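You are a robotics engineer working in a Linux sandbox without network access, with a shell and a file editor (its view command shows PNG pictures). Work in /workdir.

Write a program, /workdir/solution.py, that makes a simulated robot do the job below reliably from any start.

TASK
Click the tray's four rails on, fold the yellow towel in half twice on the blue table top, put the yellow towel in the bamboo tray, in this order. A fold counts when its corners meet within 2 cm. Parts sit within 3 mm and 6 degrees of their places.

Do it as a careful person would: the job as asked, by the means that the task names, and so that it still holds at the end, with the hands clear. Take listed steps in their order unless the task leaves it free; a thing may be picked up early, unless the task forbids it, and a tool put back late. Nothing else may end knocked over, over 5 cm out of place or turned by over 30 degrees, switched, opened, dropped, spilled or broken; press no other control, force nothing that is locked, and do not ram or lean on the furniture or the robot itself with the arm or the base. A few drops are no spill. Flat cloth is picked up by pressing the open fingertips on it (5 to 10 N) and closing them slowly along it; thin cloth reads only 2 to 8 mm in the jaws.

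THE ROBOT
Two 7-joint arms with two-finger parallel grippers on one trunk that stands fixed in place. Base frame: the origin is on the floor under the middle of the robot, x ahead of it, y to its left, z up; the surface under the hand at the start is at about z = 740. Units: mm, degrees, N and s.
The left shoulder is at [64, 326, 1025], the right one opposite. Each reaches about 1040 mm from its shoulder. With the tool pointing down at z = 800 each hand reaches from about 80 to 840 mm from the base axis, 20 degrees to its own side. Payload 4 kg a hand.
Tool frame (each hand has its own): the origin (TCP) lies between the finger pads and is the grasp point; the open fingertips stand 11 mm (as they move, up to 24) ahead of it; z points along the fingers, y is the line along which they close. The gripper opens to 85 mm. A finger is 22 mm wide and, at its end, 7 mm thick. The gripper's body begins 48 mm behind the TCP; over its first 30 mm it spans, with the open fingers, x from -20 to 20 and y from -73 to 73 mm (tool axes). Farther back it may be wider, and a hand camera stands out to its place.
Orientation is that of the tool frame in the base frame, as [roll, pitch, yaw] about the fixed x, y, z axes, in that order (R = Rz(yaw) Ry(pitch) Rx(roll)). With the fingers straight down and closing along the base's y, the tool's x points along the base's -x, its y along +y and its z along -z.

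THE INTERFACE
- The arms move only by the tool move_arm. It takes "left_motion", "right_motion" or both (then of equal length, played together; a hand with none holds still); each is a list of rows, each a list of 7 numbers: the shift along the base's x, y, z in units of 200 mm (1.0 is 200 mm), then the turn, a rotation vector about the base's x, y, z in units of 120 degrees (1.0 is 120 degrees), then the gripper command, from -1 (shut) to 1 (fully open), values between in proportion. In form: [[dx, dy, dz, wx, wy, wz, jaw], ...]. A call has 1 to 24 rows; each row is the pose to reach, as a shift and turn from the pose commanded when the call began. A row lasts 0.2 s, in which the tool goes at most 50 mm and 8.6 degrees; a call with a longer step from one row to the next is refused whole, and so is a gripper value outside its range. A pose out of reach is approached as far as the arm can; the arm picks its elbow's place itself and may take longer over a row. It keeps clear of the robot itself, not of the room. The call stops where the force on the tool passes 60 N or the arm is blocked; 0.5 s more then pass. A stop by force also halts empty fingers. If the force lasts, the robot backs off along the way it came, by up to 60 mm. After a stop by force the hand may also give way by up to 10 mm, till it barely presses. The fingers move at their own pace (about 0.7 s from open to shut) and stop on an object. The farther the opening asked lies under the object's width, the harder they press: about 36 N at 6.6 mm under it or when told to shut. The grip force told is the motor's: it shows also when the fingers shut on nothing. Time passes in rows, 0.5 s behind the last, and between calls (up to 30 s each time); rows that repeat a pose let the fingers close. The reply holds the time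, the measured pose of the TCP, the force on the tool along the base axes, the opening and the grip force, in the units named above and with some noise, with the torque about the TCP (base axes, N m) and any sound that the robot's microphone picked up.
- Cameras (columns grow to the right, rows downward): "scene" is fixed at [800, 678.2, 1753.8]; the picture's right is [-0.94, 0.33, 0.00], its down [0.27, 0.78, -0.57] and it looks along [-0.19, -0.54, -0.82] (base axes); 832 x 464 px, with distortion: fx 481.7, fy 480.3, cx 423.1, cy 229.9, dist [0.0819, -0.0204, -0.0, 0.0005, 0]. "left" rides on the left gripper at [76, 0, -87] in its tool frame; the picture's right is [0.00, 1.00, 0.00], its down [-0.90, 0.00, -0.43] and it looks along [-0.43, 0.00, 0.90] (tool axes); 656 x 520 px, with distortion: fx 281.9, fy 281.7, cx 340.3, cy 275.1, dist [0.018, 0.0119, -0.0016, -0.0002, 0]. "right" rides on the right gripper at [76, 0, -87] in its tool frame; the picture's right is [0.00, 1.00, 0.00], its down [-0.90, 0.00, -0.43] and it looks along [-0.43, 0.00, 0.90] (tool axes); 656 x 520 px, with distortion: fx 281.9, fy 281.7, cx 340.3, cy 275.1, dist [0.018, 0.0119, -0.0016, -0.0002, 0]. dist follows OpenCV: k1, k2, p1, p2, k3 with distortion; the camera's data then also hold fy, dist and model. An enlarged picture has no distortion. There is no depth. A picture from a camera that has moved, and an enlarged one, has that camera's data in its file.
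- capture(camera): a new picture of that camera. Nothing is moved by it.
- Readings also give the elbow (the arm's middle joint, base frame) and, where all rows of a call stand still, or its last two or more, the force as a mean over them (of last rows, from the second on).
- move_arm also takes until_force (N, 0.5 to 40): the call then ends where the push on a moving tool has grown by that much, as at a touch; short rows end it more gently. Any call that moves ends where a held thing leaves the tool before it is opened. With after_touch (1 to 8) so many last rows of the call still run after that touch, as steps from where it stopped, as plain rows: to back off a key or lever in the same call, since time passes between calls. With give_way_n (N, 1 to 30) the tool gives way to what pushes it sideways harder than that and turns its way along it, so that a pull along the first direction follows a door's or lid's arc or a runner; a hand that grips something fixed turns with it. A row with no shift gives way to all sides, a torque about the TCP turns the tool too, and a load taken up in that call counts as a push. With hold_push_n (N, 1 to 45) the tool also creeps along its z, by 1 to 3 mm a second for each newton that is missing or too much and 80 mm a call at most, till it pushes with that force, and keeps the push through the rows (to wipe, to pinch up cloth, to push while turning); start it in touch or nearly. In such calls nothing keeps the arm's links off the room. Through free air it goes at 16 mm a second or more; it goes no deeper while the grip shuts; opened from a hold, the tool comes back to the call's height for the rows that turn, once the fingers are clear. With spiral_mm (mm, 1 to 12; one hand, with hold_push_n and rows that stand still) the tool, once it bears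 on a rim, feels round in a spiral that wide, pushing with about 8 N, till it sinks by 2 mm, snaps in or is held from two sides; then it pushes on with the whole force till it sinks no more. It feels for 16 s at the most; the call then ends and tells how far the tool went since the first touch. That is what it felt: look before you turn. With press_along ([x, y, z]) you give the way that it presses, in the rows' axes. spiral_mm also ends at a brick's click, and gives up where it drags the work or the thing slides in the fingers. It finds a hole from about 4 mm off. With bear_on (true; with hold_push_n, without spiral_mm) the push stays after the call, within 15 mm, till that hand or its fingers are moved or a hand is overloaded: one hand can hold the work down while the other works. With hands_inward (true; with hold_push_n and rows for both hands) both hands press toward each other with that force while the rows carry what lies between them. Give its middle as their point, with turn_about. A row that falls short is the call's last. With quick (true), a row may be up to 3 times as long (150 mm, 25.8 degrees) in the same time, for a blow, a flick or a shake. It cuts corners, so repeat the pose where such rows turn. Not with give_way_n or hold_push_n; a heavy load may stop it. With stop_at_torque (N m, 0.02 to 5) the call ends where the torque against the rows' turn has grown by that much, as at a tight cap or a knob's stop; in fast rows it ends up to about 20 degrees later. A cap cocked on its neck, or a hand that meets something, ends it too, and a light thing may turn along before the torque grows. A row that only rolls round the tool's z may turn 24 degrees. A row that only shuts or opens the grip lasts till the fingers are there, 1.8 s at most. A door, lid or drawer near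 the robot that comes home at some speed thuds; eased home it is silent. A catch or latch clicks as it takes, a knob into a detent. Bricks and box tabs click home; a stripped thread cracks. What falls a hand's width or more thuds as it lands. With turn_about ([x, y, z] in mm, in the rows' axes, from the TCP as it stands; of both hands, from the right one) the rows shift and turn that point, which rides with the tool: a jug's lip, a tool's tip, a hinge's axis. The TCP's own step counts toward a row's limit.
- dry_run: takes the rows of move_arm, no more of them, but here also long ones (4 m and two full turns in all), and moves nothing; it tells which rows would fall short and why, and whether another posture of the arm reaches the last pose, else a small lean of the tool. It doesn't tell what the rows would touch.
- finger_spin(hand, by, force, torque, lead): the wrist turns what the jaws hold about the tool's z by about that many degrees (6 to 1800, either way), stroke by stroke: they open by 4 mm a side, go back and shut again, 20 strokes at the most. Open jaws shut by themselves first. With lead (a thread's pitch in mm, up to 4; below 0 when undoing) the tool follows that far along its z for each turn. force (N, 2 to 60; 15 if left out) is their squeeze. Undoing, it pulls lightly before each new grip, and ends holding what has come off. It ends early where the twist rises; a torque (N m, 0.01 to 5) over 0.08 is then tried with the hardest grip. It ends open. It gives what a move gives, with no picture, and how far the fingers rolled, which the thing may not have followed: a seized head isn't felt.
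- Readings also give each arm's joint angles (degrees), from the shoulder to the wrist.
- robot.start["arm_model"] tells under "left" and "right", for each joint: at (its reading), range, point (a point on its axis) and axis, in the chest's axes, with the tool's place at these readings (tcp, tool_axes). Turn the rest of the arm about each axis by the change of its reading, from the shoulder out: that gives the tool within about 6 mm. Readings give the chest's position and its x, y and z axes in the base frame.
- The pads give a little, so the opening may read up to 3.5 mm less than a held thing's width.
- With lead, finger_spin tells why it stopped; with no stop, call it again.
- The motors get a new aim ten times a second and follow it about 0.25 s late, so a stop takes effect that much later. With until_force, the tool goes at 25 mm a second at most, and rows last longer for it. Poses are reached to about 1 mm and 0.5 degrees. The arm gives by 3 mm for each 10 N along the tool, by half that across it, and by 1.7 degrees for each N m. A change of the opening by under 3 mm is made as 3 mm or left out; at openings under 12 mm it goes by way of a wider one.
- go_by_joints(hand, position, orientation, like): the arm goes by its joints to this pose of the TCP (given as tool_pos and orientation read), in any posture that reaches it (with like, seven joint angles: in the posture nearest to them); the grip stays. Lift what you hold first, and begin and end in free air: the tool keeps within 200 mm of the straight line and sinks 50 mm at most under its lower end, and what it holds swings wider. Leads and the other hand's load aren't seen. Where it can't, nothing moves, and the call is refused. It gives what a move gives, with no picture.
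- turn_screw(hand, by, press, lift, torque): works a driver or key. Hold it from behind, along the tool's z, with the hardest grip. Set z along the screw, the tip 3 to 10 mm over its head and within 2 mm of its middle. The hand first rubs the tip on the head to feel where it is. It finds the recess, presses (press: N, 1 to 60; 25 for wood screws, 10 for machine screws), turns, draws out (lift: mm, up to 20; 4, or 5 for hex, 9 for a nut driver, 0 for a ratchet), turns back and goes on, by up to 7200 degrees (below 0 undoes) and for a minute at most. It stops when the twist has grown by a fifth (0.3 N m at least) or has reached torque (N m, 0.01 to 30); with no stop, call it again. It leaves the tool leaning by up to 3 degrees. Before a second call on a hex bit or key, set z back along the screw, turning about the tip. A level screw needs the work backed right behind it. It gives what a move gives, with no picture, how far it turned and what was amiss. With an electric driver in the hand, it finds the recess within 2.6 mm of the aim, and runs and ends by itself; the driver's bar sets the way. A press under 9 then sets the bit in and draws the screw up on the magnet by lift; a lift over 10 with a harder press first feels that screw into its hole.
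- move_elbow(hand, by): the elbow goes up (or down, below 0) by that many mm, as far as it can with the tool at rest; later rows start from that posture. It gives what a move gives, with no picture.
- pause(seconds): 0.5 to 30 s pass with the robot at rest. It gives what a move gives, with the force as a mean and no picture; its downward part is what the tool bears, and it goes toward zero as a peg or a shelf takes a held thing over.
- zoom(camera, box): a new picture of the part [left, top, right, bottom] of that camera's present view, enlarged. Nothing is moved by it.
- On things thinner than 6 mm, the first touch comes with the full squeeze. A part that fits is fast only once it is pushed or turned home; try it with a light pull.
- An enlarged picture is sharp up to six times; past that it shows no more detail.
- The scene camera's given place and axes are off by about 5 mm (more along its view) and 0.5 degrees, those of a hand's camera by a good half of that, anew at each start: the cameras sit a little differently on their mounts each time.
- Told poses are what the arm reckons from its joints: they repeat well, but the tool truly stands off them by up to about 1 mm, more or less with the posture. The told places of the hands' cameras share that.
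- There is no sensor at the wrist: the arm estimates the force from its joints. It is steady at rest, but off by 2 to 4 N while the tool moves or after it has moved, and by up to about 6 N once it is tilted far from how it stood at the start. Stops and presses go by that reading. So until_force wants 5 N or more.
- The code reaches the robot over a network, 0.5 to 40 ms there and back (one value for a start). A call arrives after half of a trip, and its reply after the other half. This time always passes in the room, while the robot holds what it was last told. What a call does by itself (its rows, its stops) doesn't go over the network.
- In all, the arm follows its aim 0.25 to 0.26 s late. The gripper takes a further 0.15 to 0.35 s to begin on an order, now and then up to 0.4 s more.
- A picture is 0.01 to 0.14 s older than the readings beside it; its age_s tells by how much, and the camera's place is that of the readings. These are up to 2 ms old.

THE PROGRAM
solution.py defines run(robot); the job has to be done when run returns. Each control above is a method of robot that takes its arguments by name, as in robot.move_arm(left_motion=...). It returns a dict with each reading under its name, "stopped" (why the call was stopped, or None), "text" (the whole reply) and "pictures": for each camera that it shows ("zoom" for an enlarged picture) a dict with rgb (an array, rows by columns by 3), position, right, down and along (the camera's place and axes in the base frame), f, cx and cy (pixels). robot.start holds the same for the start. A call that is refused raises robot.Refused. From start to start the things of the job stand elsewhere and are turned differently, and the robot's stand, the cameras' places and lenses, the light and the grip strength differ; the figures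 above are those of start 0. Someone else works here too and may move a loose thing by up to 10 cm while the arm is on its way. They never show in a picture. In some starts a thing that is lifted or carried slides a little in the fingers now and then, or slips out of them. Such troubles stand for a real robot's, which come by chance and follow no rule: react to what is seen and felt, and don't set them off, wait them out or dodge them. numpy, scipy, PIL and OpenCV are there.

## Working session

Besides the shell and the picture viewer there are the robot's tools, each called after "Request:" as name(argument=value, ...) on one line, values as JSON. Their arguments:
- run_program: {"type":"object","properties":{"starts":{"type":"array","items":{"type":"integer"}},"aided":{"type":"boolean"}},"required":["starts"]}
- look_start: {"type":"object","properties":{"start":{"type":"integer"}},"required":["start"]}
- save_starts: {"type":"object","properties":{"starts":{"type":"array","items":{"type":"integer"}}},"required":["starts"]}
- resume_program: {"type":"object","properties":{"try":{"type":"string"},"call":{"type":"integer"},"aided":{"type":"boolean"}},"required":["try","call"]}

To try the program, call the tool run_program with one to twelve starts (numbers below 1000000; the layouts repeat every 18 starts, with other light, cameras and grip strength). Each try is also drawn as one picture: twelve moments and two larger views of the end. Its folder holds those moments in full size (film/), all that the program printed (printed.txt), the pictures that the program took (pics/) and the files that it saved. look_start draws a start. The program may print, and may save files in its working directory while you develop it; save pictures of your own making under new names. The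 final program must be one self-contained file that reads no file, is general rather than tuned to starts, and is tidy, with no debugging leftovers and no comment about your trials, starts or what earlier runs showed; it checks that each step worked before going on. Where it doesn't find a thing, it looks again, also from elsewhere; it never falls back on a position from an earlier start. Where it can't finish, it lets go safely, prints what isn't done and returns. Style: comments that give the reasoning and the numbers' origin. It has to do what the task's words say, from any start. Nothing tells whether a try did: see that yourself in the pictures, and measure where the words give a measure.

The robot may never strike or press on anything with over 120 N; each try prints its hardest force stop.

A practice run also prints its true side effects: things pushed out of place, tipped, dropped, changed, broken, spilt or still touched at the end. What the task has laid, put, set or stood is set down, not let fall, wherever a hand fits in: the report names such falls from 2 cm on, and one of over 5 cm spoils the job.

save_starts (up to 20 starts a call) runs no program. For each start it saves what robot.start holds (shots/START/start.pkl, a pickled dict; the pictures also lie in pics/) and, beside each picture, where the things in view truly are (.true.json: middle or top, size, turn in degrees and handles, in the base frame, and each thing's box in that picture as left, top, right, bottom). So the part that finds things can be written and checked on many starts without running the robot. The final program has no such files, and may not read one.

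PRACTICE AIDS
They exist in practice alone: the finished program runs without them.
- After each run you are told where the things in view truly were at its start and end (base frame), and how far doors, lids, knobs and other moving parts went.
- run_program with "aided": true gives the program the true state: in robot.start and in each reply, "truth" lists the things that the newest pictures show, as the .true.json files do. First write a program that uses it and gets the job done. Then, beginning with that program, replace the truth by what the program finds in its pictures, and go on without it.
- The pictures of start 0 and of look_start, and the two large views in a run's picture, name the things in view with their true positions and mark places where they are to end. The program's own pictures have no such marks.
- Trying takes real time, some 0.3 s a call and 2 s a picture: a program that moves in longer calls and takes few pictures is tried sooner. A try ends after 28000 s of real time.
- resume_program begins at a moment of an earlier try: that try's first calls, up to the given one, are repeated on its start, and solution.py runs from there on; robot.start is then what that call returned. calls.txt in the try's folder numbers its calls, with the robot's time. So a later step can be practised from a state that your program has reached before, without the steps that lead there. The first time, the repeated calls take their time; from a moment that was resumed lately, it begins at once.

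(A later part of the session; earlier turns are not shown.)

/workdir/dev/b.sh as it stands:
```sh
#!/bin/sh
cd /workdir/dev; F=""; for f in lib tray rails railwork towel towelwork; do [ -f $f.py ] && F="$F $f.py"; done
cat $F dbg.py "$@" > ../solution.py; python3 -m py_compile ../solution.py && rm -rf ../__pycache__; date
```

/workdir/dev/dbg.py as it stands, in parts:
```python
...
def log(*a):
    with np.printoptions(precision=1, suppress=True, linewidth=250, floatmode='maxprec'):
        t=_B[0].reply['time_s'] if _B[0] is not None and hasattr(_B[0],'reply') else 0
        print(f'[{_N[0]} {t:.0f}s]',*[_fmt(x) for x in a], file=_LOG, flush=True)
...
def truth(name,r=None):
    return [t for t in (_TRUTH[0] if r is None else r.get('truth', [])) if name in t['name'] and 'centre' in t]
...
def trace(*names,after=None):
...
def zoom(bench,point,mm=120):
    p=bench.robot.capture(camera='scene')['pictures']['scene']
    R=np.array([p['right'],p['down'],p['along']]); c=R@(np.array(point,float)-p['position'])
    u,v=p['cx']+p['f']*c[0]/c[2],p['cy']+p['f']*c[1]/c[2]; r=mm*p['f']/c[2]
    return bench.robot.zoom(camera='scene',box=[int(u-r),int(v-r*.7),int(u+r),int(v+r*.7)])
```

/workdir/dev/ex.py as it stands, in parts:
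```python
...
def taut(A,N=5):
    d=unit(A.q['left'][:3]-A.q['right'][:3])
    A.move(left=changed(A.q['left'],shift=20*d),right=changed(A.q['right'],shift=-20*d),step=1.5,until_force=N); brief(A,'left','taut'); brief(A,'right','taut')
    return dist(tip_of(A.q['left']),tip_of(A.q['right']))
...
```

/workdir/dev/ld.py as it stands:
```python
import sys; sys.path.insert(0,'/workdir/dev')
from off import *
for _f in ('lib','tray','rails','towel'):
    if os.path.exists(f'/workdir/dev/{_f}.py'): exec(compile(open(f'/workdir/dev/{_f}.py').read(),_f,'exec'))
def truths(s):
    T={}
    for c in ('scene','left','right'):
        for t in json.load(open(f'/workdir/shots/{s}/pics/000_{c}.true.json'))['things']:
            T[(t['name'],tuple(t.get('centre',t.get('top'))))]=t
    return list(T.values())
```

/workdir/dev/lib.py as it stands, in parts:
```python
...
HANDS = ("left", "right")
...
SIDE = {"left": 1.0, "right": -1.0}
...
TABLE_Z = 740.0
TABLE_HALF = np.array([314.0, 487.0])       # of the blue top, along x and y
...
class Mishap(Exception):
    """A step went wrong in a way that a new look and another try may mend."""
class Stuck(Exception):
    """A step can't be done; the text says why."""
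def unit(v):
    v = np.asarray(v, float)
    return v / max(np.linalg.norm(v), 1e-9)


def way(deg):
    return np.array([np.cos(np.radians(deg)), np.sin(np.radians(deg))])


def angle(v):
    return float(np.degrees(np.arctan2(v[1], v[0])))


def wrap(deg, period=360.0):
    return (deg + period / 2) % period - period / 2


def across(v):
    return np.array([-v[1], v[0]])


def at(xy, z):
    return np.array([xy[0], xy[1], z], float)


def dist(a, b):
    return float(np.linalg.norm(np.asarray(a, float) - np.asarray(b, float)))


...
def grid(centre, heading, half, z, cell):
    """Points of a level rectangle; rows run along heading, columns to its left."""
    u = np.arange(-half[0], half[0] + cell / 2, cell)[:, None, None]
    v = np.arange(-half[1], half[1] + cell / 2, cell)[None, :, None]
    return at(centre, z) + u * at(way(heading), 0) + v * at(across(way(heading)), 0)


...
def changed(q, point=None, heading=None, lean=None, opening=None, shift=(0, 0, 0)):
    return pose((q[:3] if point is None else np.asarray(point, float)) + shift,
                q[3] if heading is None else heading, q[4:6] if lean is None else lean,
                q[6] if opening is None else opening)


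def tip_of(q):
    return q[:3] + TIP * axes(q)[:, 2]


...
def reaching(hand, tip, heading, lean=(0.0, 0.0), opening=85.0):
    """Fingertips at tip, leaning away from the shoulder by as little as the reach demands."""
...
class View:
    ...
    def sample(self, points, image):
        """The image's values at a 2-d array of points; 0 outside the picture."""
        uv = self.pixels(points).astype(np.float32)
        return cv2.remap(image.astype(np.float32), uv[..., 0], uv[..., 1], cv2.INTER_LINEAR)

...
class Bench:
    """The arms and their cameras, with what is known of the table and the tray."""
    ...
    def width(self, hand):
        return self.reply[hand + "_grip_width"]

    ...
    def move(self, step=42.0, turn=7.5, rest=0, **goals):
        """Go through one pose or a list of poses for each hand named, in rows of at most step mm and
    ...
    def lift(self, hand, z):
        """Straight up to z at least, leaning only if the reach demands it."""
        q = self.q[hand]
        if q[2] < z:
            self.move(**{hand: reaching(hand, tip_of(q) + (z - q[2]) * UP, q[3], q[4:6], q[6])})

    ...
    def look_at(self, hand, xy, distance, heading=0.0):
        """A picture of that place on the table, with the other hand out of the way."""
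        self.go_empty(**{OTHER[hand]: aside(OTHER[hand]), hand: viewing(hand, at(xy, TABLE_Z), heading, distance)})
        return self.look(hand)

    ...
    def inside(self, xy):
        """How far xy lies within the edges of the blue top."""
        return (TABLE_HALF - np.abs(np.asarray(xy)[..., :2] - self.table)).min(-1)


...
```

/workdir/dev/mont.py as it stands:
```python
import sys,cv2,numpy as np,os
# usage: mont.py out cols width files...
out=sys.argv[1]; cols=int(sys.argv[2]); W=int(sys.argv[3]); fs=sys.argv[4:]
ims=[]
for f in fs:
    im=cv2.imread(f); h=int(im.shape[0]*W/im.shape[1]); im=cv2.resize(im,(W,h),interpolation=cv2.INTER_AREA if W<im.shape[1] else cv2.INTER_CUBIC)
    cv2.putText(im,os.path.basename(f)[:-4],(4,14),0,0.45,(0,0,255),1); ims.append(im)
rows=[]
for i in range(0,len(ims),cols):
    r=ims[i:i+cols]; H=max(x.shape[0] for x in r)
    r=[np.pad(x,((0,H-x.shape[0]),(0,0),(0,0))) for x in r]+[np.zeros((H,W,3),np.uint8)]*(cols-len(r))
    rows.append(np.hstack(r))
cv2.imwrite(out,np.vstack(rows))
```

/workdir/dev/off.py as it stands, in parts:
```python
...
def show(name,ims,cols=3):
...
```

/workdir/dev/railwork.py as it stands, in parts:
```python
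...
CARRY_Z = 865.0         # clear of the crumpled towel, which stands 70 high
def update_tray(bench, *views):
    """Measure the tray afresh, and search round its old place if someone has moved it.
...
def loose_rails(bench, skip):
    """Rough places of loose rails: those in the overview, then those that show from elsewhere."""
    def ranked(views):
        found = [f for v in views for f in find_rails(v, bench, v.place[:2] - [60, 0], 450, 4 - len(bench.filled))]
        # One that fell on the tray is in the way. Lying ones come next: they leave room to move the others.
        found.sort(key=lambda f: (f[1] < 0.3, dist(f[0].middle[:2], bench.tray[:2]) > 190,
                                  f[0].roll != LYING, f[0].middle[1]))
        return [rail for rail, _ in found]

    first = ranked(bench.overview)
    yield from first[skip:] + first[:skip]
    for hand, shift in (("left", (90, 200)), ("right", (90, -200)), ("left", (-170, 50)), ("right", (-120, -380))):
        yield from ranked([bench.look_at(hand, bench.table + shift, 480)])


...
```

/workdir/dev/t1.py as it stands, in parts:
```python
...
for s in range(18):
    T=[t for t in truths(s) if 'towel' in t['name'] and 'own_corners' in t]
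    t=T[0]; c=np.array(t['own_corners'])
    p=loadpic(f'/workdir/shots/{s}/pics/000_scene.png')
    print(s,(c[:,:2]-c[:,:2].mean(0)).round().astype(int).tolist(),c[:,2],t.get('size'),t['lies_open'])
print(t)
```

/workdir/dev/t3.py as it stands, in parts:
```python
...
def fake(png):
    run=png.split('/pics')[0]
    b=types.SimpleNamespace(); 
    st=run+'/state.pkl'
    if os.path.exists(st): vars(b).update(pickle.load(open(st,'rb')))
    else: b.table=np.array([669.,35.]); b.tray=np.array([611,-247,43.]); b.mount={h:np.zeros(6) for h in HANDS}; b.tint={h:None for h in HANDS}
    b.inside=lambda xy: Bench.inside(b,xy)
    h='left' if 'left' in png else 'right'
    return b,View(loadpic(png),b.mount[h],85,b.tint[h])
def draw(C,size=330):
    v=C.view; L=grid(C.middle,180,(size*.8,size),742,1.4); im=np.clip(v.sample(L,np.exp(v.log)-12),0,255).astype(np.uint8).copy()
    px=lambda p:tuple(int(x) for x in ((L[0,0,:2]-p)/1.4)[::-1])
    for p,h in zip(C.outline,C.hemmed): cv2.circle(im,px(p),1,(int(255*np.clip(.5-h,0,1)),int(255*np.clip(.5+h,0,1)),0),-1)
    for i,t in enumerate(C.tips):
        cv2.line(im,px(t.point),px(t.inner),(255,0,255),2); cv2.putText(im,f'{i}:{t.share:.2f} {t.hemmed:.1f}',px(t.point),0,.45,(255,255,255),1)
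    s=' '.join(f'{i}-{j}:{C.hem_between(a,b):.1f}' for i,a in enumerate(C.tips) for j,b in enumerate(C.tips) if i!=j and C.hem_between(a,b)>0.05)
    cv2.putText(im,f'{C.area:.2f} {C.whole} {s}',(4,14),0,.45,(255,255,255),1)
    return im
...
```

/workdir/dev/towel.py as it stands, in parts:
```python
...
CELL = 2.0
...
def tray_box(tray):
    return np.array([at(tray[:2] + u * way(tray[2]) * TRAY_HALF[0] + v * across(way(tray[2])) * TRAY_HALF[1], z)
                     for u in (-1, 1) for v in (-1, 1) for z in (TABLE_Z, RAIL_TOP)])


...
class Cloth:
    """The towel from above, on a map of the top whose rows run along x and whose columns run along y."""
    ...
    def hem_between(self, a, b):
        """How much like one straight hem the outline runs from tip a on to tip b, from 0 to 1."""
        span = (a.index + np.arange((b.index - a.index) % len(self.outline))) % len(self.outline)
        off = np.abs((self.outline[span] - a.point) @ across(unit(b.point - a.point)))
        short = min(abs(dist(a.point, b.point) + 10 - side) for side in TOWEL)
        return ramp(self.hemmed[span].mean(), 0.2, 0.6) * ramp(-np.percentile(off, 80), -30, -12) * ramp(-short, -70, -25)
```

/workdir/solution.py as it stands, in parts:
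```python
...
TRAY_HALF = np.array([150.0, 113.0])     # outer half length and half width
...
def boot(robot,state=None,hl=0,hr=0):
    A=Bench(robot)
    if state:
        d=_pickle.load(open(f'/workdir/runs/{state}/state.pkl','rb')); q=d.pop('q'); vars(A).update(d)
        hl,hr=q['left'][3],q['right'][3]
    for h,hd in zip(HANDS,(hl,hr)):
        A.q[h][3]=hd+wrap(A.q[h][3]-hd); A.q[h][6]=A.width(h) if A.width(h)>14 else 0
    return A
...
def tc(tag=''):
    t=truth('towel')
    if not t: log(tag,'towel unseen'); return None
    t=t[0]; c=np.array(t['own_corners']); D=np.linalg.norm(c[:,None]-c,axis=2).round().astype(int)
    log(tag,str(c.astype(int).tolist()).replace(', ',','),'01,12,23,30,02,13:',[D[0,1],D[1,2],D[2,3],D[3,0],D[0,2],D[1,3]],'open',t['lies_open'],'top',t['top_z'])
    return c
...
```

View /workdir/pics/m.png

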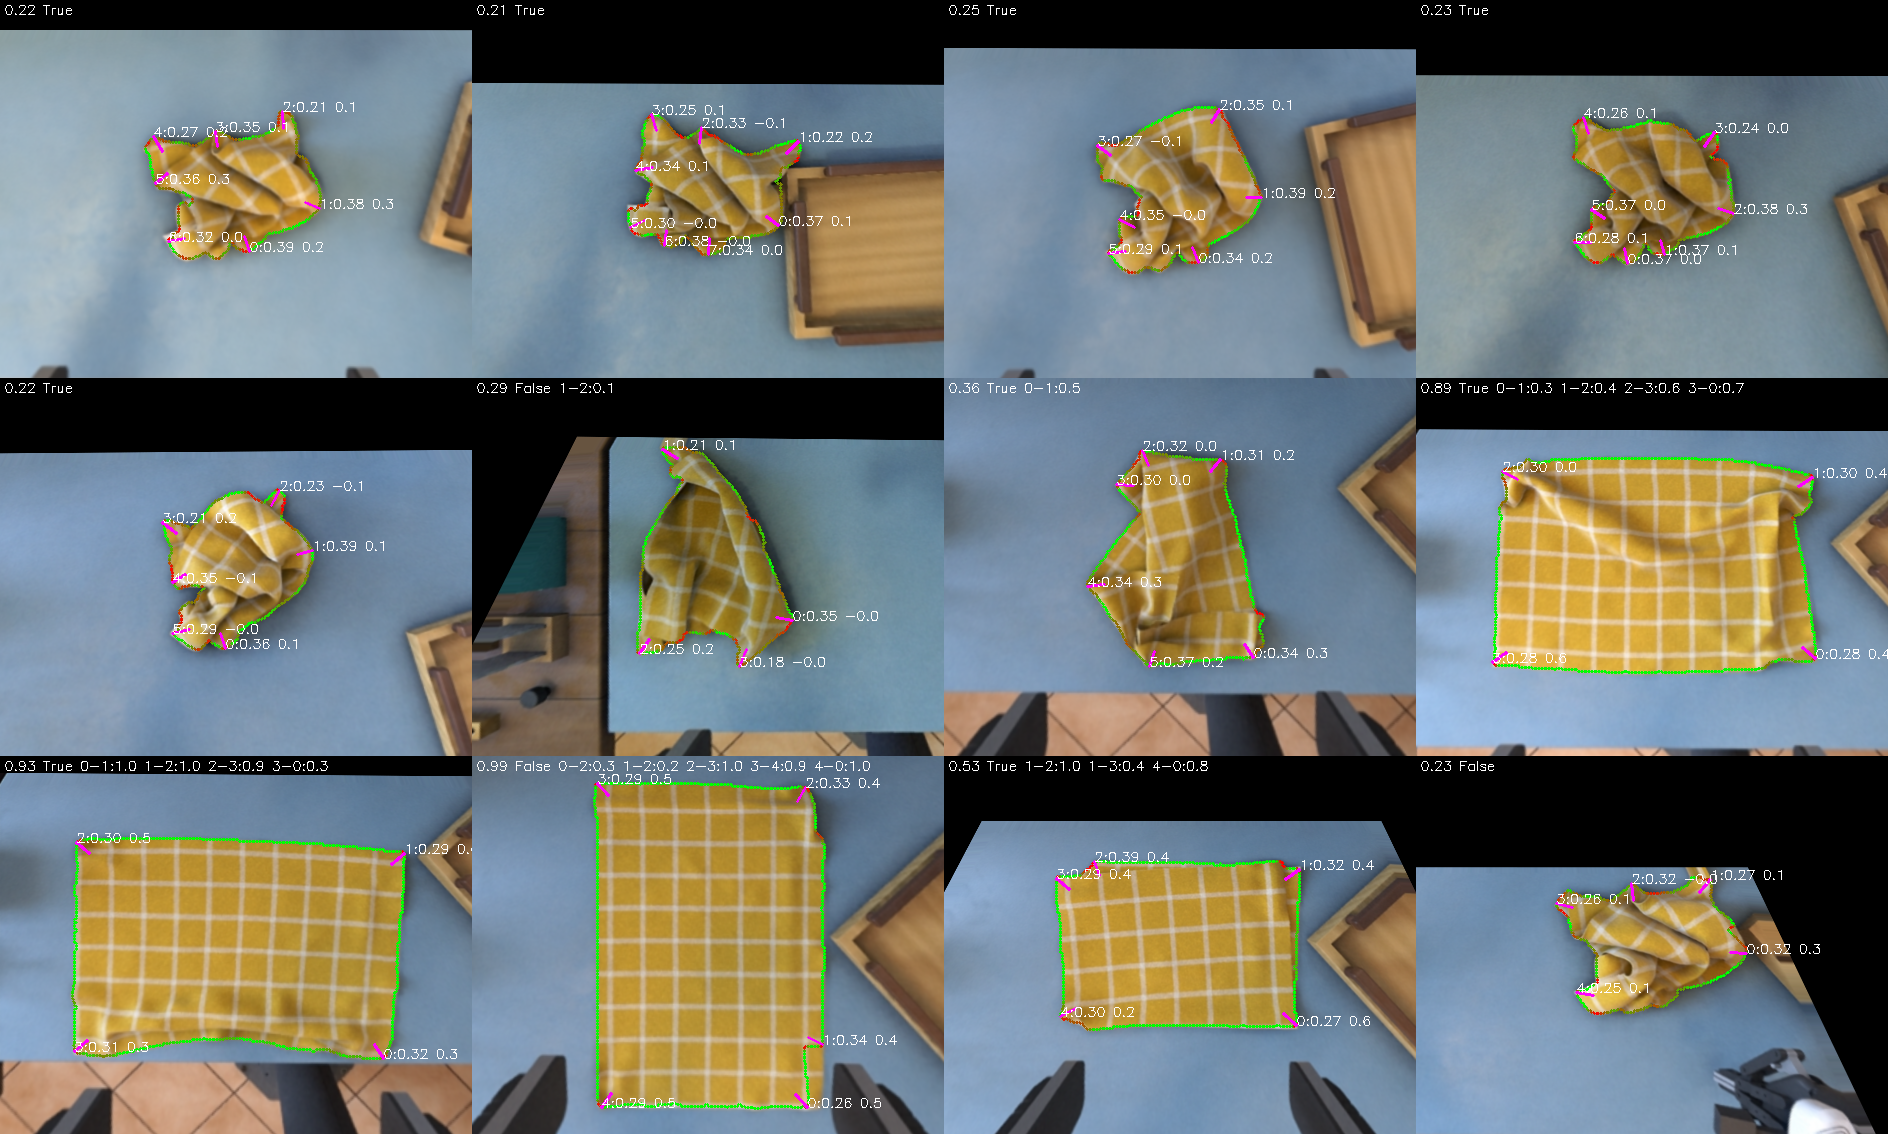

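```bash
cd /workdir/dev; cat > towelwork.py <<'E'


# ---------------------------------------------------------------- handling cloth

def tray_gap(bench, xy):
    """How far xy lies from the tray's outline."""
    local = (np.asarray(xy) - bench.tray[:2]) @ np.array([way(bench.tray[2]), across(way(bench.tray[2]))]).T
    return np.linalg.norm(np.maximum(np.abs(local) - TRAY_HALF, 0), axis=-1)


def work_place(bench):
    """x of the near hem and y of the middle for a towel that lies between the tray and the top's left edge."""
    lowest = tray_box(bench.tray)[:, 1].max() + TOWEL[0] / 2 + 45
    highest = bench.table[1] + TABLE_HALF[1] - TOWEL[0] / 2 - 40
    return max(bench.table[0] - TABLE_HALF[0] + 25, 380.0), min(max(lowest, 80.0), highest)


def see_towel(bench, xy, distance=420.0):
    """The whole towel in one picture of the right hand's camera, which is the calibrated one."""
    for shift in (None, (-60, 120), (-60, -200), (80, 0), (-120, 260)):
        if shift:
            xy, distance = bench.table + shift, 540.0
        for _ in range(3):
            view = bench.look_at("right", xy, distance)
            update_tray(bench, view)
            try:
                cloth = Cloth(bench, view)
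            except Mishap:
                break
            if cloth.whole and dist(cloth.middle, xy) < 70:
                return cloth
            xy, distance = cloth.middle, min(distance + 70 * (not cloth.whole), 560.0)
    raise Stuck("the towel was not found")


def abreast(middle, heading, gap, z, lean=(0.0, 0.0), opening=0.0):
    """Both hands with their fingertips that far apart; heading leads from the right hand to the left."""
    return {h: reaching(h, at(middle + SIDE[h] * way(heading) * gap / 2, z), heading, np.asarray(lean, float), opening)
            for h in HANDS}


def carry(bench, stations, step=22.0):
    """Take the held cloth through these poses of the hands, and make sure that it is still held."""
    bench.move(**{h: [s[h] for s in stations] for h in stations[0]}, step=step)
    if min(bench.width(h) for h in stations[0]) < 0.8:
        raise Mishap("the cloth slipped from the fingers")


def pinch(bench, grasps, span, creep=None):
    """Press the open fingertips on the cloth and shut them along it. grasps gives each hand's place and
    heading. With creep, a level direction, the hand moves so that the finger on that side stands still."""
    for z in (CARRY_Z, TABLE_Z + 12):
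        bench.move(**{h: reaching(h, at(xy, z), heading, opening=span) for h, (xy, heading) in grasps.items()})
    bench.move(**{h: bench.q[h] for h in grasps}, rest=6, hold_push_n=7)
    creep = np.zeros(3) if creep is None else at(creep, 0) / 2
    bench.move(**{h: [changed(bench.q[h], opening=w, shift=creep * (span - w)) for w in np.linspace(span - 4, 0, int(span / 5))]
                  for h in grasps}, rest=2, hold_push_n=7)
    if min(bench.width(h) for h in grasps) < 0.8:
        raise Mishap("the fingers missed the cloth")


def unpinch(bench, hands, span, creep):
    """The pinch in reverse: the pressed fingertips draw the ridge flat as they open."""
    bench.move(**{h: bench.q[h] for h in hands}, rest=6, hold_push_n=5)
    bench.move(**{h: [changed(bench.q[h], opening=w, shift=at(creep, 0) * (bench.width(h) - w) / 2)
                      for w in np.linspace(8, span, int(span / 5))] for h in hands}, rest=2, hold_push_n=5)


def let_go(bench):
    low = [h for h in HANDS if bench.q[h][2] < CARRY_Z or bench.q[h][6] < 30]
    if low:
        bench.move(**{h: changed(bench.q[h], opening=max(bench.q[h][6], 50)) for h in low})
        for hand in low:
            bench.lift(hand, CARRY_Z + 40)


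def stretch(bench, most):
    """Part the hands until the cloth between them is taut. Returns how far apart they may then stay."""
    line = tip_of(bench.q["left"]) - tip_of(bench.q["right"])
    far = max(most - np.linalg.norm(line), 4) / 2
    bench.move(**{h: changed(bench.q[h], shift=SIDE[h] * far * unit(line)) for h in HANDS}, step=2, until_force=5)
    return dist(tip_of(bench.q["left"]), tip_of(bench.q["right"])) - 3


# ---------------------------------------------------------------- spreading the towel

def best_pair(bench, cloth, skip):
    """The two tips that are likeliest to be neighbouring corners, as (left hand's, right hand's, hem)."""
    tips = [t for t in cloth.tips if tray_gap(bench, t.inner) > 50 and bench.inside(t.inner) > 10]
    pairs = []
    for a in tips:
        for b in tips:
            # The arms keep clear of each other with the left hand to the left, or farther out.
            if dist(a.inner, b.inner) < 135 or (a.inner - b.inner) @ way(55) < 0:
                continue
            hem = max(cloth.hem_between(a, b), cloth.hem_between(b, a))
            corner = [0.36 - max(t.share, 0.24) + 0.1 * t.hemmed for t in (a, b)]
            pairs.append((min(corner) + 0.3 * max(corner) + hem * dist(a.point, b.point) / 2000, a, b, hem))
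    pairs.sort(key=lambda p: -p[0])
    return pairs[skip % len(pairs)][1:] if pairs else None


def lift_and_lay(bench, cloth, left, right, hem, inset=48, along=25, span=46):
    near, middle_y = work_place(bench)
    heading = angle(left.point - right.point)
    inward = across(way(heading))
    away = np.sign((cloth.middle - left.point) @ inward)    # the way it is laid, so that the same face stays up
    if hem > 0.5:
        grasps = {h: (t.point + inset * away * inward - SIDE[h] * along * way(heading), heading)
                  for h, t in zip(HANDS, (left, right))}
    else:
        grasps = {h: (t.inner, heading + wrap(angle(t.point - t.inner) - heading, 180)) for h, t in zip(HANDS, (left, right))}
    pinch(bench, grasps, span)
    gap = dist(grasps["left"][0], grasps["right"][0])
    start = near + (330.0 if away < 0 else -10.0)
    carry(bench, [{h: reaching(h, at(xy, 900), turn, opening=0) for h, (xy, turn) in grasps.items()},
                  abreast((near + 150, middle_y), 90, gap, 1100)], 30)
    gap = stretch(bench, gap + 30 if hem > 0.5 else 540)
    depth = (TOWEL[1] if gap > 340 else TOWEL[0]) - inset - span / 2 * (hem > 0.5)
    start, end = (near - 30, near + depth) if away > 0 else (near + inset + depth + 50, near + inset + 20)
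    log('lay',gap,depth,away,start,end)
    carry(bench, [abreast((start, middle_y), 90, gap, TABLE_Z + depth + 35), abreast((end, middle_y), 90, gap, TABLE_Z + 25)])
    if hem > 0.5:
        carry(bench, [abreast((end + 10 * away, middle_y), 90, gap, TABLE_Z + 25), abreast((end - 8 * away, middle_y), 90, gap, TABLE_Z + 6),
                      abreast((end + 15 * away, middle_y), 90, gap, TABLE_Z + 5)], 8)
        unpinch(bench, HANDS, span + 14, (-away, 0))
    else:
        carry(bench, [abreast((end + 15 * away, middle_y), 90, gap, TABLE_Z + 8)])
    let_go(bench)
    return np.array([near + (depth + inset + 25) / 2, middle_y])
E
cat > cx.py <<'E'


def boot(robot,state=None,hl=0,hr=0):
    A=Bench(robot)
    if state:
        d=_pickle.load(open(f'/workdir/runs/{state}/state.pkl','rb')); q=d.pop('q'); vars(A).update(d)
        hl,hr=q['left'][3],q['right'][3]
    for h,hd in zip(HANDS,(hl,hr)):
        A.q[h][3]=hd+wrap(A.q[h][3]-hd); A.q[h][6]=A.width(h) if A.width(h)>14 else 0
    return A
def keep(A): _pickle.dump({k:v for k,v in vars(A).items() if k not in('robot','reply','overview')},open('state.pkl','wb')); log('KEPT')
def tc(tag=''):
    t=truth('towel')
    if not t: log(tag,'towel unseen'); return None
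    t=t[0]; c=np.array(t['own_corners']); D=np.linalg.norm(c[:,None]-c,axis=2).round().astype(int)
    log(tag,str(c.astype(int).tolist()).replace(', ',','),'01,12,23,30,02,13:',[D[0,1],D[1,2],D[2,3],D[3,0],D[0,2],D[1,3]],'open',t['lies_open'],'top',t['top_z'])
    return c
def tw(A,tag='',cam='scene'):
    A.robot.capture(camera=cam); return tc(tag)
def W(A,tag): log('  ',tag,'w',A.width('left'),A.width('right'),'tips',tip_of(A.q['left']),tip_of(A.q['right']))
def draw(C,size=330):
    v=C.view; L=grid(C.middle,180,(size*.8,size),742,1.4); im=np.clip(v.sample(L,np.exp(v.log)-12),0,255).astype(np.uint8).copy()
    px=lambda p:tuple(int(x) for x in ((L[0,0,:2]-p)/1.4)[::-1])
    for p,h in zip(C.outline[::2],C.hemmed[::2]): cv2.circle(im,px(p),0,(int(255*np.clip(.5-h,0,1)),int(255*np.clip(.5+h,0,1)),0),-1)
    for i,t in enumerate(C.tips):
        cv2.line(im,px(t.point),px(t.inner),(255,0,255),1); cv2.putText(im,f'{t.share:.2f} {t.hemmed:.1f}',px(t.point),0,.4,(255,255,255),1)
    for t in truth('towel'):
        for i,c in enumerate(t['own_corners']): cv2.circle(im,px(np.array(c[:2])),3,(255,0,0),1)
    cv2.putText(im,f'{C.area:.2f}',(4,34),0,.45,(255,255,255),1)
    cv2.imwrite(f'c{_N[0]:03d}.png',im[...,::-1])
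trace('see_towel',after=lambda r,*a:[draw(r) or '',tc('  truth') is None and '','area',r.area] and ['area',r.area])
trace('pinch',after=lambda r,b,*a:['w',b.width('left'),b.width('right')])
trace('stretch',after=lambda r,b,*a:['w',b.width('left'),b.width('right')])
_fmt0=_fmt
def _fmt(x): return '' if isinstance(x,Cloth) else _fmt0(x)
E
cat > x2.py <<'E'
def run(robot):
  try:
    A=boot(robot,'029_start19'); xy=A.table+[-50,20]
    for i in range(3):
        C=see_towel(A,xy); keep(A)
        if i==2: break
        a,b,hem=best_pair(A,C,0); log(a,b,hem)
        try: xy=lift_and_lay(A,C,a,b,hem)
        except Mishap as m: log(m); let_go(A)
  except Exception: log('FAILED',_tb.format_exc())
E
cat > v.sh <<'E'
#!/bin/sh
# v.sh RUN [cols] [width] [pattern]: log, and montage of the drawn maps and of the pictures that match
cd /workdir; R=$(ls -d runs/$1* | head -1); grep -v KEPT $R/log.txt | cut -c1-200; grep KEPT $R/log.txt | tail -1; tail -1 $R/calls.txt | cut -c1-60
python3 dev/mont.py pics/m.png ${2:-3} ${3:-472} $(ls $R/c[0-9]*.png) $(ls $R/pics/*.png | grep -v /000_ | grep "${4:-zoom}")
E
./b.sh cx.py x2.py
```

```text
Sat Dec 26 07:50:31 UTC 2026
```

Request:
resume_program(try="029_start19", call=145, aided=true)

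```text
start 19: the program ran to its end; ended at 334 s after 38 calls; force stops 0; side effects: none; picture: runs/031_start19/film.png
truly, at the start (base frame, mm): bamboo tray middle [570.0, -423.0, 758.0], turned -16.0 degrees; long tray rail middle [526.0, 433.0, 747.0], turned -75.0 degrees; long tray rail middle [464.0, 143.0, 747.0], turned 92.0 degrees; short tray rail middle [420.0, 289.0, 747.0], turned 59.0 degrees; short tray rail middle [595.0, 272.0, 747.0], turned 4.0 degrees; yellow towel middle [569.0, 9.0, 760.0], its own corners [[508.0, 109.0, 741.0], [505.0, -34.0, 741.0], [683.0, -53.0, 741.0], [629.0, 137.0, 741.0]], 22% lying open; blue table top top [620.0, -15.0, 740.0], turned 90.0 degrees; bamboo tray top [570.0, -423.0, 748.0], turned 164.0 degrees
truly, at the end (base frame, mm): bamboo tray middle [571.0, -422.0, 758.0], turned -17.0 degrees; long tray rail middle [470.0, -392.0, 779.0], turned 163.0 degrees; long tray rail middle [673.0, -452.0, 779.0], turned 163.0 degrees; short tray rail middle [530.0, -559.0, 779.0], turned -17.0 degrees; short tray rail middle [612.0, -285.0, 779.0], turned -17.0 degrees; yellow towel middle [578.0, 80.0, 742.0], its own corners [[445.0, -64.0, 748.0], [795.0, -72.0, 744.0], [772.0, 230.0, 741.0], [375.0, 205.0, 752.0]], 90% lying open; blue table top top [620.0, -15.0, 740.0], turned 90.0 degrees; bamboo tray top [571.0, -422.0, 748.0], turned 163.0 degrees; cutlery divider middle [425.0, 560.0, 795.0], turned -90.0 degrees; cutlery divider middle [461.0, 560.0, 795.0], turned -90.0 degrees; drain bung middle [363.0, 560.0, 751.0], turned -90.0 degrees; divider packing middle [443.0, 560.0, 752.0], turned -90.0 degrees; cutlery holder middle [558.0, 560.0, 784.0], turned -90.0 degrees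; glass prong middle [447.0, 645.0, 801.0], turned -90.0 degrees; glass prong middle [491.0, 645.0, 801.0], turned -90.0 degrees; glass prong middle [535.0, 645.0, 801.0], turned -90.0 degrees
```

```bash
cd /workdir; dev/v.sh 031
```

```text
[2 238s]   truth [[508,109,741],[505,-34,741],[683,-53,741],[629,137,741]] 01,12,23,30,02,13: (143 179 198 124 238 211) open 0.22 top 809.0
[2 238s] < see_towel  area 0.22
[2 238s] ([646. 125.] [626.1 112.7] 0.27 0.19 271) ([682. -57.] [658.  -58.4] 0.21 0.08 171) 0.00
[7 258s] < pinch None w 3.90 5.70
[11 274s] < stretch 344.7 w 3.90 5.70
[11 274s] lay 344.7 264.0 1.00 350.0 644.0
[19 289s]   truth [[412,123,742],[462,-76,741],[664,-123,741],[651,250,764]] 01,12,23,30,02,13: (205 207 374 272 352 378) open 0.69 top 775.0
[19 289s] < see_towel  area 0.70
[19 289s] ([688. 267.] [675.1 247.9] 0.29 0.33 473) ([378. 211.] [397.8 197.1] 0.27 0.30 628) 0.51
[23 303s] < pinch None w 1.60 4.40
[25 308s] < stretch 271.9 w 1.60 2.30
[25 308s] lay 271.9 385.0 -1.00 863.0 448.0
[38 334s]   truth [[445,-64,748],[795,-72,744],[772,230,741],[375,205,752]] 01,12,23,30,02,13: (350 303 398 278 440 503) open 0.90 top 756.0
[38 334s] < see_towel  area 0.91
[38 334s] KEPT
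183 333.6 s capture
```

View /workdir/pics/m.png

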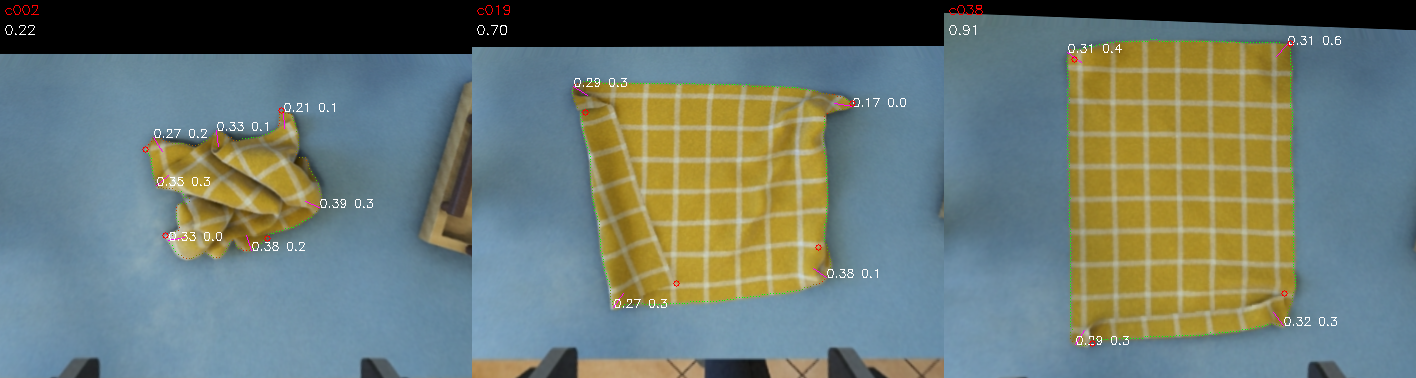

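```bash
cd /workdir/dev; cat >> towel.py <<'E'

    def frame(self, toward):
        """The rectangle along the plaid that the outline follows, as (middle, heading, half sizes), the
        heading being the one nearest toward; and for each side the share of it that the outline keeps to."""
        heading = toward + wrap(np.degrees(np.angle(self.weave.sum())) / 4 - toward, 90)
        reach, kept = np.zeros(4), np.zeros(4)
        for k in range(4):
            out, side = self.outline @ way(heading + 90 * k), self.outline @ way(heading + 90 * k + 90)
            rim = out[out > out.max() - 30]
            mode = rim[np.argmax([(np.abs(rim - d) < 3).sum() for d in rim])]
            reach[k] = rim[np.abs(rim - mode) < 4].mean() + CELL / 2
            kept[k] = (np.abs(out - reach[k]) < 6).sum() * CELL / np.ptp(side)
        middle = way(heading) * (reach[0] - reach[2]) / 2 + way(heading + 90) * (reach[1] - reach[3]) / 2
        return middle, heading, (reach[:2] + reach[2:]) / 2, kept
E
cat >> cx.py <<'E'
def fold(A,grasps,span,depth,end,y,snap=True):
    """grasps by hand; depth: half length; end: x of the crease"""
    pinch(A,grasps,span)
    hs=list(grasps); gap=dist(grasps['left'][0],grasps['right'][0]) if len(hs)==2 else 0
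    Lh=depth-span/2
    P=lambda x,z,l=0:{h:q for h,q in abreast((x,y),90,gap,z,(l,0)).items() if h in hs}
    carry(A,[{h:reaching(h,at(xy,TABLE_Z+Lh+25),hd,opening=0) for h,(xy,hd) in grasps.items()}],20); W(A,'up')
    x0=end+depth+10
    carry(A,[P(x0+15,TABLE_Z+Lh+25)],20); tw(A,'hang')
    if snap: zoom(A,[x0,y,TABLE_Z+Lh/2],230)
    carry(A,[P(x0-Lh*.6,TABLE_Z+Lh*.4+5,20),P(x0-Lh-20,TABLE_Z+12,35)],15)
    A.move(**{h:changed(A.q[h],opening=22) for h in hs})
    A.move(**{h:changed(A.q[h],shift=(-55,0,30)) for h in hs},step=15)
    let_go(A)
E
cat > x2.py <<'E'
def run(robot):
  try:
    A=boot(robot,'031_start19')
    C=see_towel(A,[580,80],480); m,hd,half,kept=C.frame(0); log(m,hd,half,kept)
    c=m+way(hd)*(half[0]-228); e=way(hd+90)*(half[1]-24)
    fold(A,dict(left=(c+e,hd+90),right=(c-e,hd+90)),50,228,490,80)
    C=see_towel(A,[600,80],360); m,hd,half,kept=C.frame(0); log(m,hd,half,kept); keep(A)
    e=way(hd)*(half[0]-26)
    fold(A,dict(left=(m+e,hd),right=(m-e,hd)),85,156,520,80)
    C=see_towel(A,[600,80],300); m,hd,half,kept=C.frame(0); log(m,hd,half,kept); keep(A)
  except Exception: log('FAILED',_tb.format_exc())
E
./b.sh cx.py x2.py
```

```text
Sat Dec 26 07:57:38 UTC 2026
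```

Request:
resume_program(try="031_start19", call=182, aided=true)

```text
start 19: the program ran to its end; ended at 427 s after 41 calls; force stops 0; side effects: none; picture: runs/032_start19/film.png
truly, at the start (base frame, mm): bamboo tray middle [570.0, -423.0, 758.0], turned -16.0 degrees; long tray rail middle [526.0, 433.0, 747.0], turned -75.0 degrees; long tray rail middle [464.0, 143.0, 747.0], turned 92.0 degrees; short tray rail middle [420.0, 289.0, 747.0], turned 59.0 degrees; short tray rail middle [595.0, 272.0, 747.0], turned 4.0 degrees; yellow towel middle [569.0, 9.0, 760.0], its own corners [[508.0, 109.0, 741.0], [505.0, -34.0, 741.0], [683.0, -53.0, 741.0], [629.0, 137.0, 741.0]], 22% lying open; blue table top top [620.0, -15.0, 740.0], turned 90.0 degrees; bamboo tray top [570.0, -423.0, 748.0], turned 164.0 degrees
truly, at the end (base frame, mm): bamboo tray middle [571.0, -422.0, 758.0], turned -17.0 degrees; long tray rail middle [673.0, -452.0, 779.0], turned 163.0 degrees; short tray rail middle [530.0, -559.0, 779.0], turned -17.0 degrees; short tray rail middle [612.0, -285.0, 779.0], turned -17.0 degrees; yellow towel middle [602.0, 83.0, 744.0], its own corners [[678.0, 186.0, 742.0], [678.0, 191.0, 744.0], [665.0, 195.0, 741.0], [647.0, 161.0, 743.0]], 25% lying open; blue table top top [620.0, -15.0, 740.0], turned 90.0 degrees; cutlery divider middle [425.0, 560.0, 795.0], turned -90.0 degrees; cutlery divider middle [461.0, 560.0, 795.0], turned -90.0 degrees; drain bung middle [363.0, 560.0, 751.0], turned -90.0 degrees; divider packing middle [443.0, 560.0, 752.0], turned -90.0 degrees; cutlery holder middle [558.0, 560.0, 784.0], turned -90.0 degrees; glass prong middle [447.0, 645.0, 801.0], turned -90.0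 degrees; glass prong middle [491.0, 645.0, 801.0], turned -90.0 degrees; glass prong middle [535.0, 645.0, 801.0], turned -90.0 degrees; glass prong middle [579.0, 645.0, 801.0], turned -90.0 degrees; prong packing middle [513.0, 645.0, 753.0], turned -90.0 degrees
```

```bash
cd /workdir; dev/v.sh 032
```

```text
[4 335s]   truth [[445,-64,748],[795,-72,744],[772,230,741],[375,205,752]] 01,12,23,30,02,13: (350 303 398 278 440 503) open 0.90 top 756.0
[4 335s] < see_towel  area 0.91
[4 335s] [592.5  82.6] 0.70 [207.8 157.6] [0.8 1.  0.6 0.9]
[8 350s] < pinch None w 4.40 2.10
[9 353s]    up w 2.30 2.10 tips [568.3 216.3 964.2] [573.2 -52.1 965.2]
[11 356s] hang [[734,-71,758],[757,-70,761],[757,235,756],[749,222,761]] 01,12,23,30,02,13: (23 305 16 293 307 292) open 0.06 top 983.0
[22 373s]   reset left
[24 385s]   truth [[710,-76,741],[715,-69,743],[715,236,741],[682,205,746]] 01,12,23,30,02,13: (9 305 46 282 312 276) open 0.51 top 755.0
[24 385s] < see_towel  area 0.51
[24 385s] [603.2  80.3] 0.67 [115.3 159.2] [0.9 1.  1.  1. ]
[28 408s] < pinch None w 6.00 3.90
[29 410s]    up w 5.70 3.90 tips [690.6  81.9 871.7] [512.7  78.4 875.3]
[31 413s] hang [[716,187,752],[718,192,758],[699,195,757],[688,170,774]] 01,12,23,30,02,13: (8 19 32 39 19 40) open 0.07 top 910.0
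[41 427s]   truth [[678,186,742],[678,191,744],[665,195,741],[647,161,743]] 01,12,23,30,02,13: (5 14 39 40 16 43) open 0.25 top 758.0
[41 427s] < see_towel  area 0.27
[41 427s] [599.7  80.3] -0.52 [ 81.7 116.6] [1. 1. 1. 1.]
[41 427s] KEPT
223 427.3 s capture
```

View /workdir/pics/m.png

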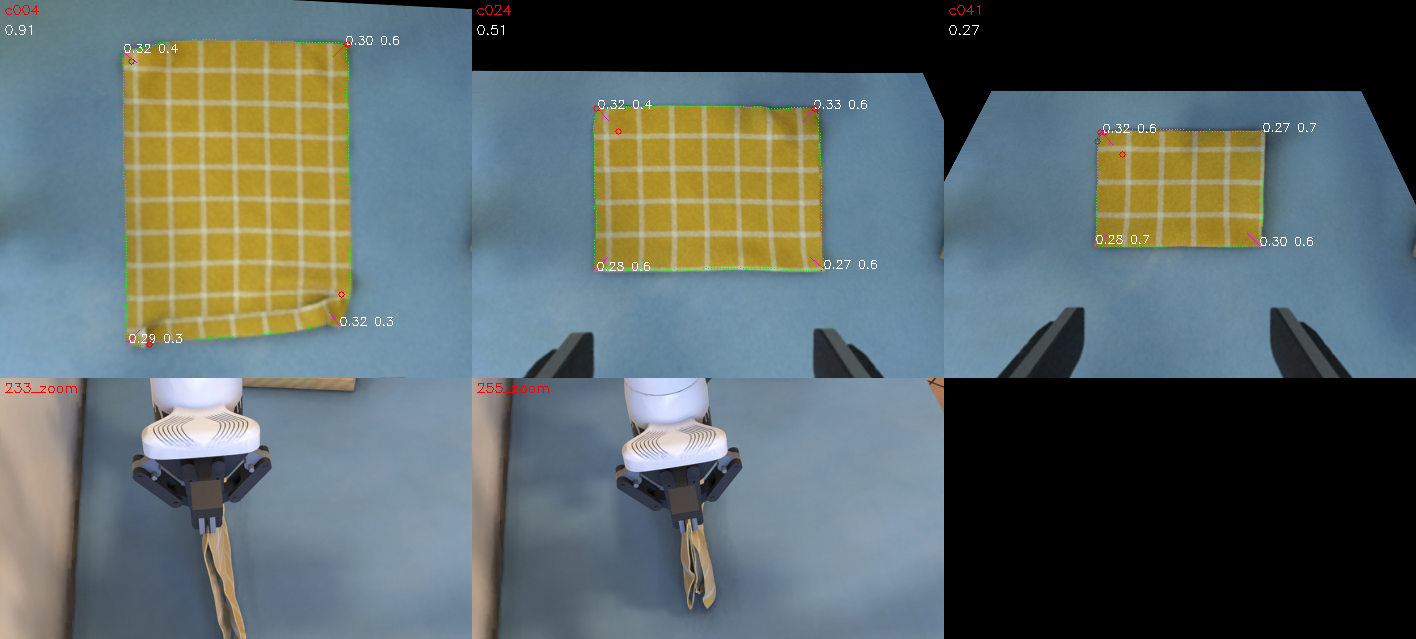

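```bash
cd /workdir/dev; ls ../runs/032_start19/pics/*.png ../runs/031_start19/pics/*.png | xargs -n1 basename | tr '\n' ' '; cat > t2.py <<'E'
from t3 import *
ims=[]
for f,pts in (('031_start19/pics/196_right',[(664,250),(664,-110)]),('032_start19/pics/225_right',[(780,225),(390,205)])):
    f=glob.glob('/workdir/runs/'+f.rsplit('/',1)[0]+'/*_right.png'); f=sorted(f)
    f=f[1] if '031' in f[0] else f[1]
    b,v=fake(f)
    for p in pts:
        L=grid(p,180,(70,70),745,0.33); ims.append(np.clip(v.sample(L,np.exp(v.log)-12),0,255))
show('m',ims,4)
E
python3 t2.py; grep -n "capture" ../runs/031_start19/calls.txt | tail -3
```

```text
177_right.png 198_right.png 217_right.png 219_right.png 221_right.png 223_right.png 231_scene.png 232_scene.png 233_zoom.png 245_right.png 253_scene.png 254_scene.png 255_zoom.png 263_right.png 164:164 289.1 s capture
181:181 332.4 s capture
183:183 333.6 s capture
```

View /workdir/pics/m.png

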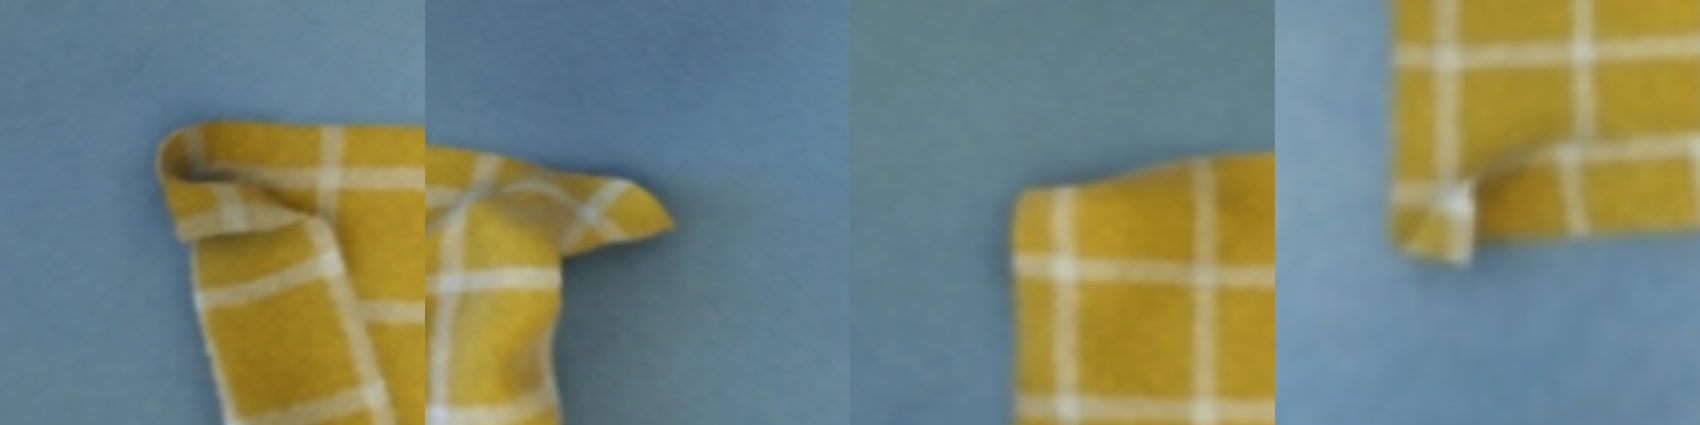

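```bash
cd /workdir/dev; cat > x2.py <<'E'
def run(robot):
  try:
    A=boot(robot,'032_start19')
    for span,opn in ((70,70),(85,70)):
        C=see_towel(A,[600,80],300); m,hd,half,kept=C.frame(0); log(m,hd,half,kept)
        n=way(hd); c=m+n*(-half[0]-1+span/2); e=way(hd+90)*(half[1]-26); gap=2*half[1]-52
        pinch(A,dict(left=(c+e,hd+90),right=(c-e,hd+90)),span,n); tw(A,'pinched','left')
        free=2*half[0]-span
        P=lambda x,z,l=0:abreast((x,80),90,gap,z,(l,0))
        x=c[0]+span/2
        carry(A,[P(x+free*.6,TABLE_Z+free+10),P(x+free,900)],15); W(A,'up'); tw(A,'hang','left'); zoom(A,[x+free,80,880],150)
        carry(A,[P(690,TABLE_Z+free+15),P(680-free,TABLE_Z+10)],15); tw(A,'down','left')
        unpinch(A,HANDS,opn,(1,0))
        let_go(A)
    C=see_towel(A,[600,80],300); log(*C.frame(0))
  except Exception: log('FAILED',_tb.format_exc())
E
./b.sh cx.py x2.py
```

```text
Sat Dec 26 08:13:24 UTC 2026
```

Request:
resume_program(try="032_start19", call=222, aided=true)

```text
start 19: the program ran to its end; ended at 493 s after 38 calls; force stops 0; side effects: none; picture: runs/033_start19/film.png
truly, at the start (base frame, mm): bamboo tray middle [570.0, -423.0, 758.0], turned -16.0 degrees; long tray rail middle [526.0, 433.0, 747.0], turned -75.0 degrees; long tray rail middle [464.0, 143.0, 747.0], turned 92.0 degrees; short tray rail middle [420.0, 289.0, 747.0], turned 59.0 degrees; short tray rail middle [595.0, 272.0, 747.0], turned 4.0 degrees; yellow towel middle [569.0, 9.0, 760.0], its own corners [[508.0, 109.0, 741.0], [505.0, -34.0, 741.0], [683.0, -53.0, 741.0], [629.0, 137.0, 741.0]], 22% lying open; blue table top top [620.0, -15.0, 740.0], turned 90.0 degrees; bamboo tray top [570.0, -423.0, 748.0], turned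 164.0 degrees
truly, at the end (base frame, mm): bamboo tray middle [571.0, -422.0, 758.0], turned -17.0 degrees; long tray rail middle [673.0, -452.0, 779.0], turned 163.0 degrees; short tray rail middle [530.0, -559.0, 779.0], turned -17.0 degrees; short tray rail middle [612.0, -285.0, 779.0], turned -17.0 degrees; yellow towel middle [623.0, 83.0, 748.0], its own corners [[702.0, 184.0, 741.0], [684.0, 191.0, 748.0], [698.0, 190.0, 741.0], [668.0, 155.0, 742.0]], 22% lying open; blue table top top [620.0, -15.0, 740.0], turned 90.0 degrees; cutlery divider middle [425.0, 560.0, 795.0], turned -90.0 degrees; cutlery divider middle [461.0, 560.0, 795.0], turned -90.0 degrees; drain bung middle [363.0, 560.0, 751.0], turned -90.0 degrees; divider packing middle [443.0, 560.0, 752.0], turned -90.0 degrees; cutlery holder middle [558.0, 560.0, 784.0], turned -90.0 degrees
```

```bash
cd /workdir; dev/v.sh 033 4 472 "zoom\|left"
```

```text
[2 433s]   truth [[678,185,741],[674,190,745],[667,194,741],[647,158,742]] 01,12,23,30,02,13: (8 9 41 41 14 42) open 0.26 top 760.0
[2 433s] < see_towel  area 0.27
[2 433s] [599.5  78.9] 0.36 [ 82.5 116.9] [1. 1. 1. 1.]
[6 443s] < pinch None w 14.0 7.30
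[7 443s] pinched [[688,182,741],[683,187,746],[677,191,741],[656,155,742]] 01,12,23,30,02,13: (9 9 42 42 14 42) open 0.19 top 776.0
[8 447s]    up w 13.5 7.30 tips [680.  171.7 895.5] [680.3 -11.7 894.8]
[9 447s] hang [[701,177,791],[701,189,808],[689,182,779],[678,152,812]] 01,12,23,30,02,13: (21 32 46 40 18 44) open 0.07 top 927.0
[13 450s] down [[697,182,741],[682,190,748],[693,186,741],[664,153,742]] 01,12,23,30,02,13: (18 14 44 44 6 42) open 0.20 top 782.0
[20 463s]   truth [[698,181,741],[683,190,748],[694,185,741],[664,153,742]] 01,12,23,30,02,13: (19 14 44 44 6 42) open 0.25 top 766.0
[20 463s] < see_towel  area 0.25
[20 463s] [614.9  79.5] -0.92 [ 80.5 117.3] [0.5 0.9 0.7 0.9]
[24 474s] < pinch None w 8.30 7.30
[25 474s] pinched [[712,176,741],[697,185,747],[708,181,741],[678,149,742]] 01,12,23,30,02,13: (18 13 44 43 6 41) open 0.15 top 778.0
[26 477s]    up w 8.10 7.30 tips [694.  172.9 896.5] [693.9 -12.1 894.8]
[27 477s] hang [[718,180,804],[720,189,826],[706,187,800],[695,154,829]] 01,12,23,30,02,13: (24 30 45 43 14 43) open 0.07 top 928.0
[31 480s] down [[700,184,741],[682,191,748],[696,190,741],[667,155,742]] 01,12,23,30,02,13: (21 16 45 44 7 39) open 0.16 top 784.0
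[38 493s]   truth [[702,184,741],[684,191,748],[698,190,741],[668,155,742]] 01,12,23,30,02,13: (21 16 46 45 7 40) open 0.22 top 776.0
[38 493s] < see_towel  area 0.22
[38 493s] [625.3  80.2] -0.63 [ 74.7 116.7] [0.5 0.9 0.4 0.7]
260 493.0 s capture
```

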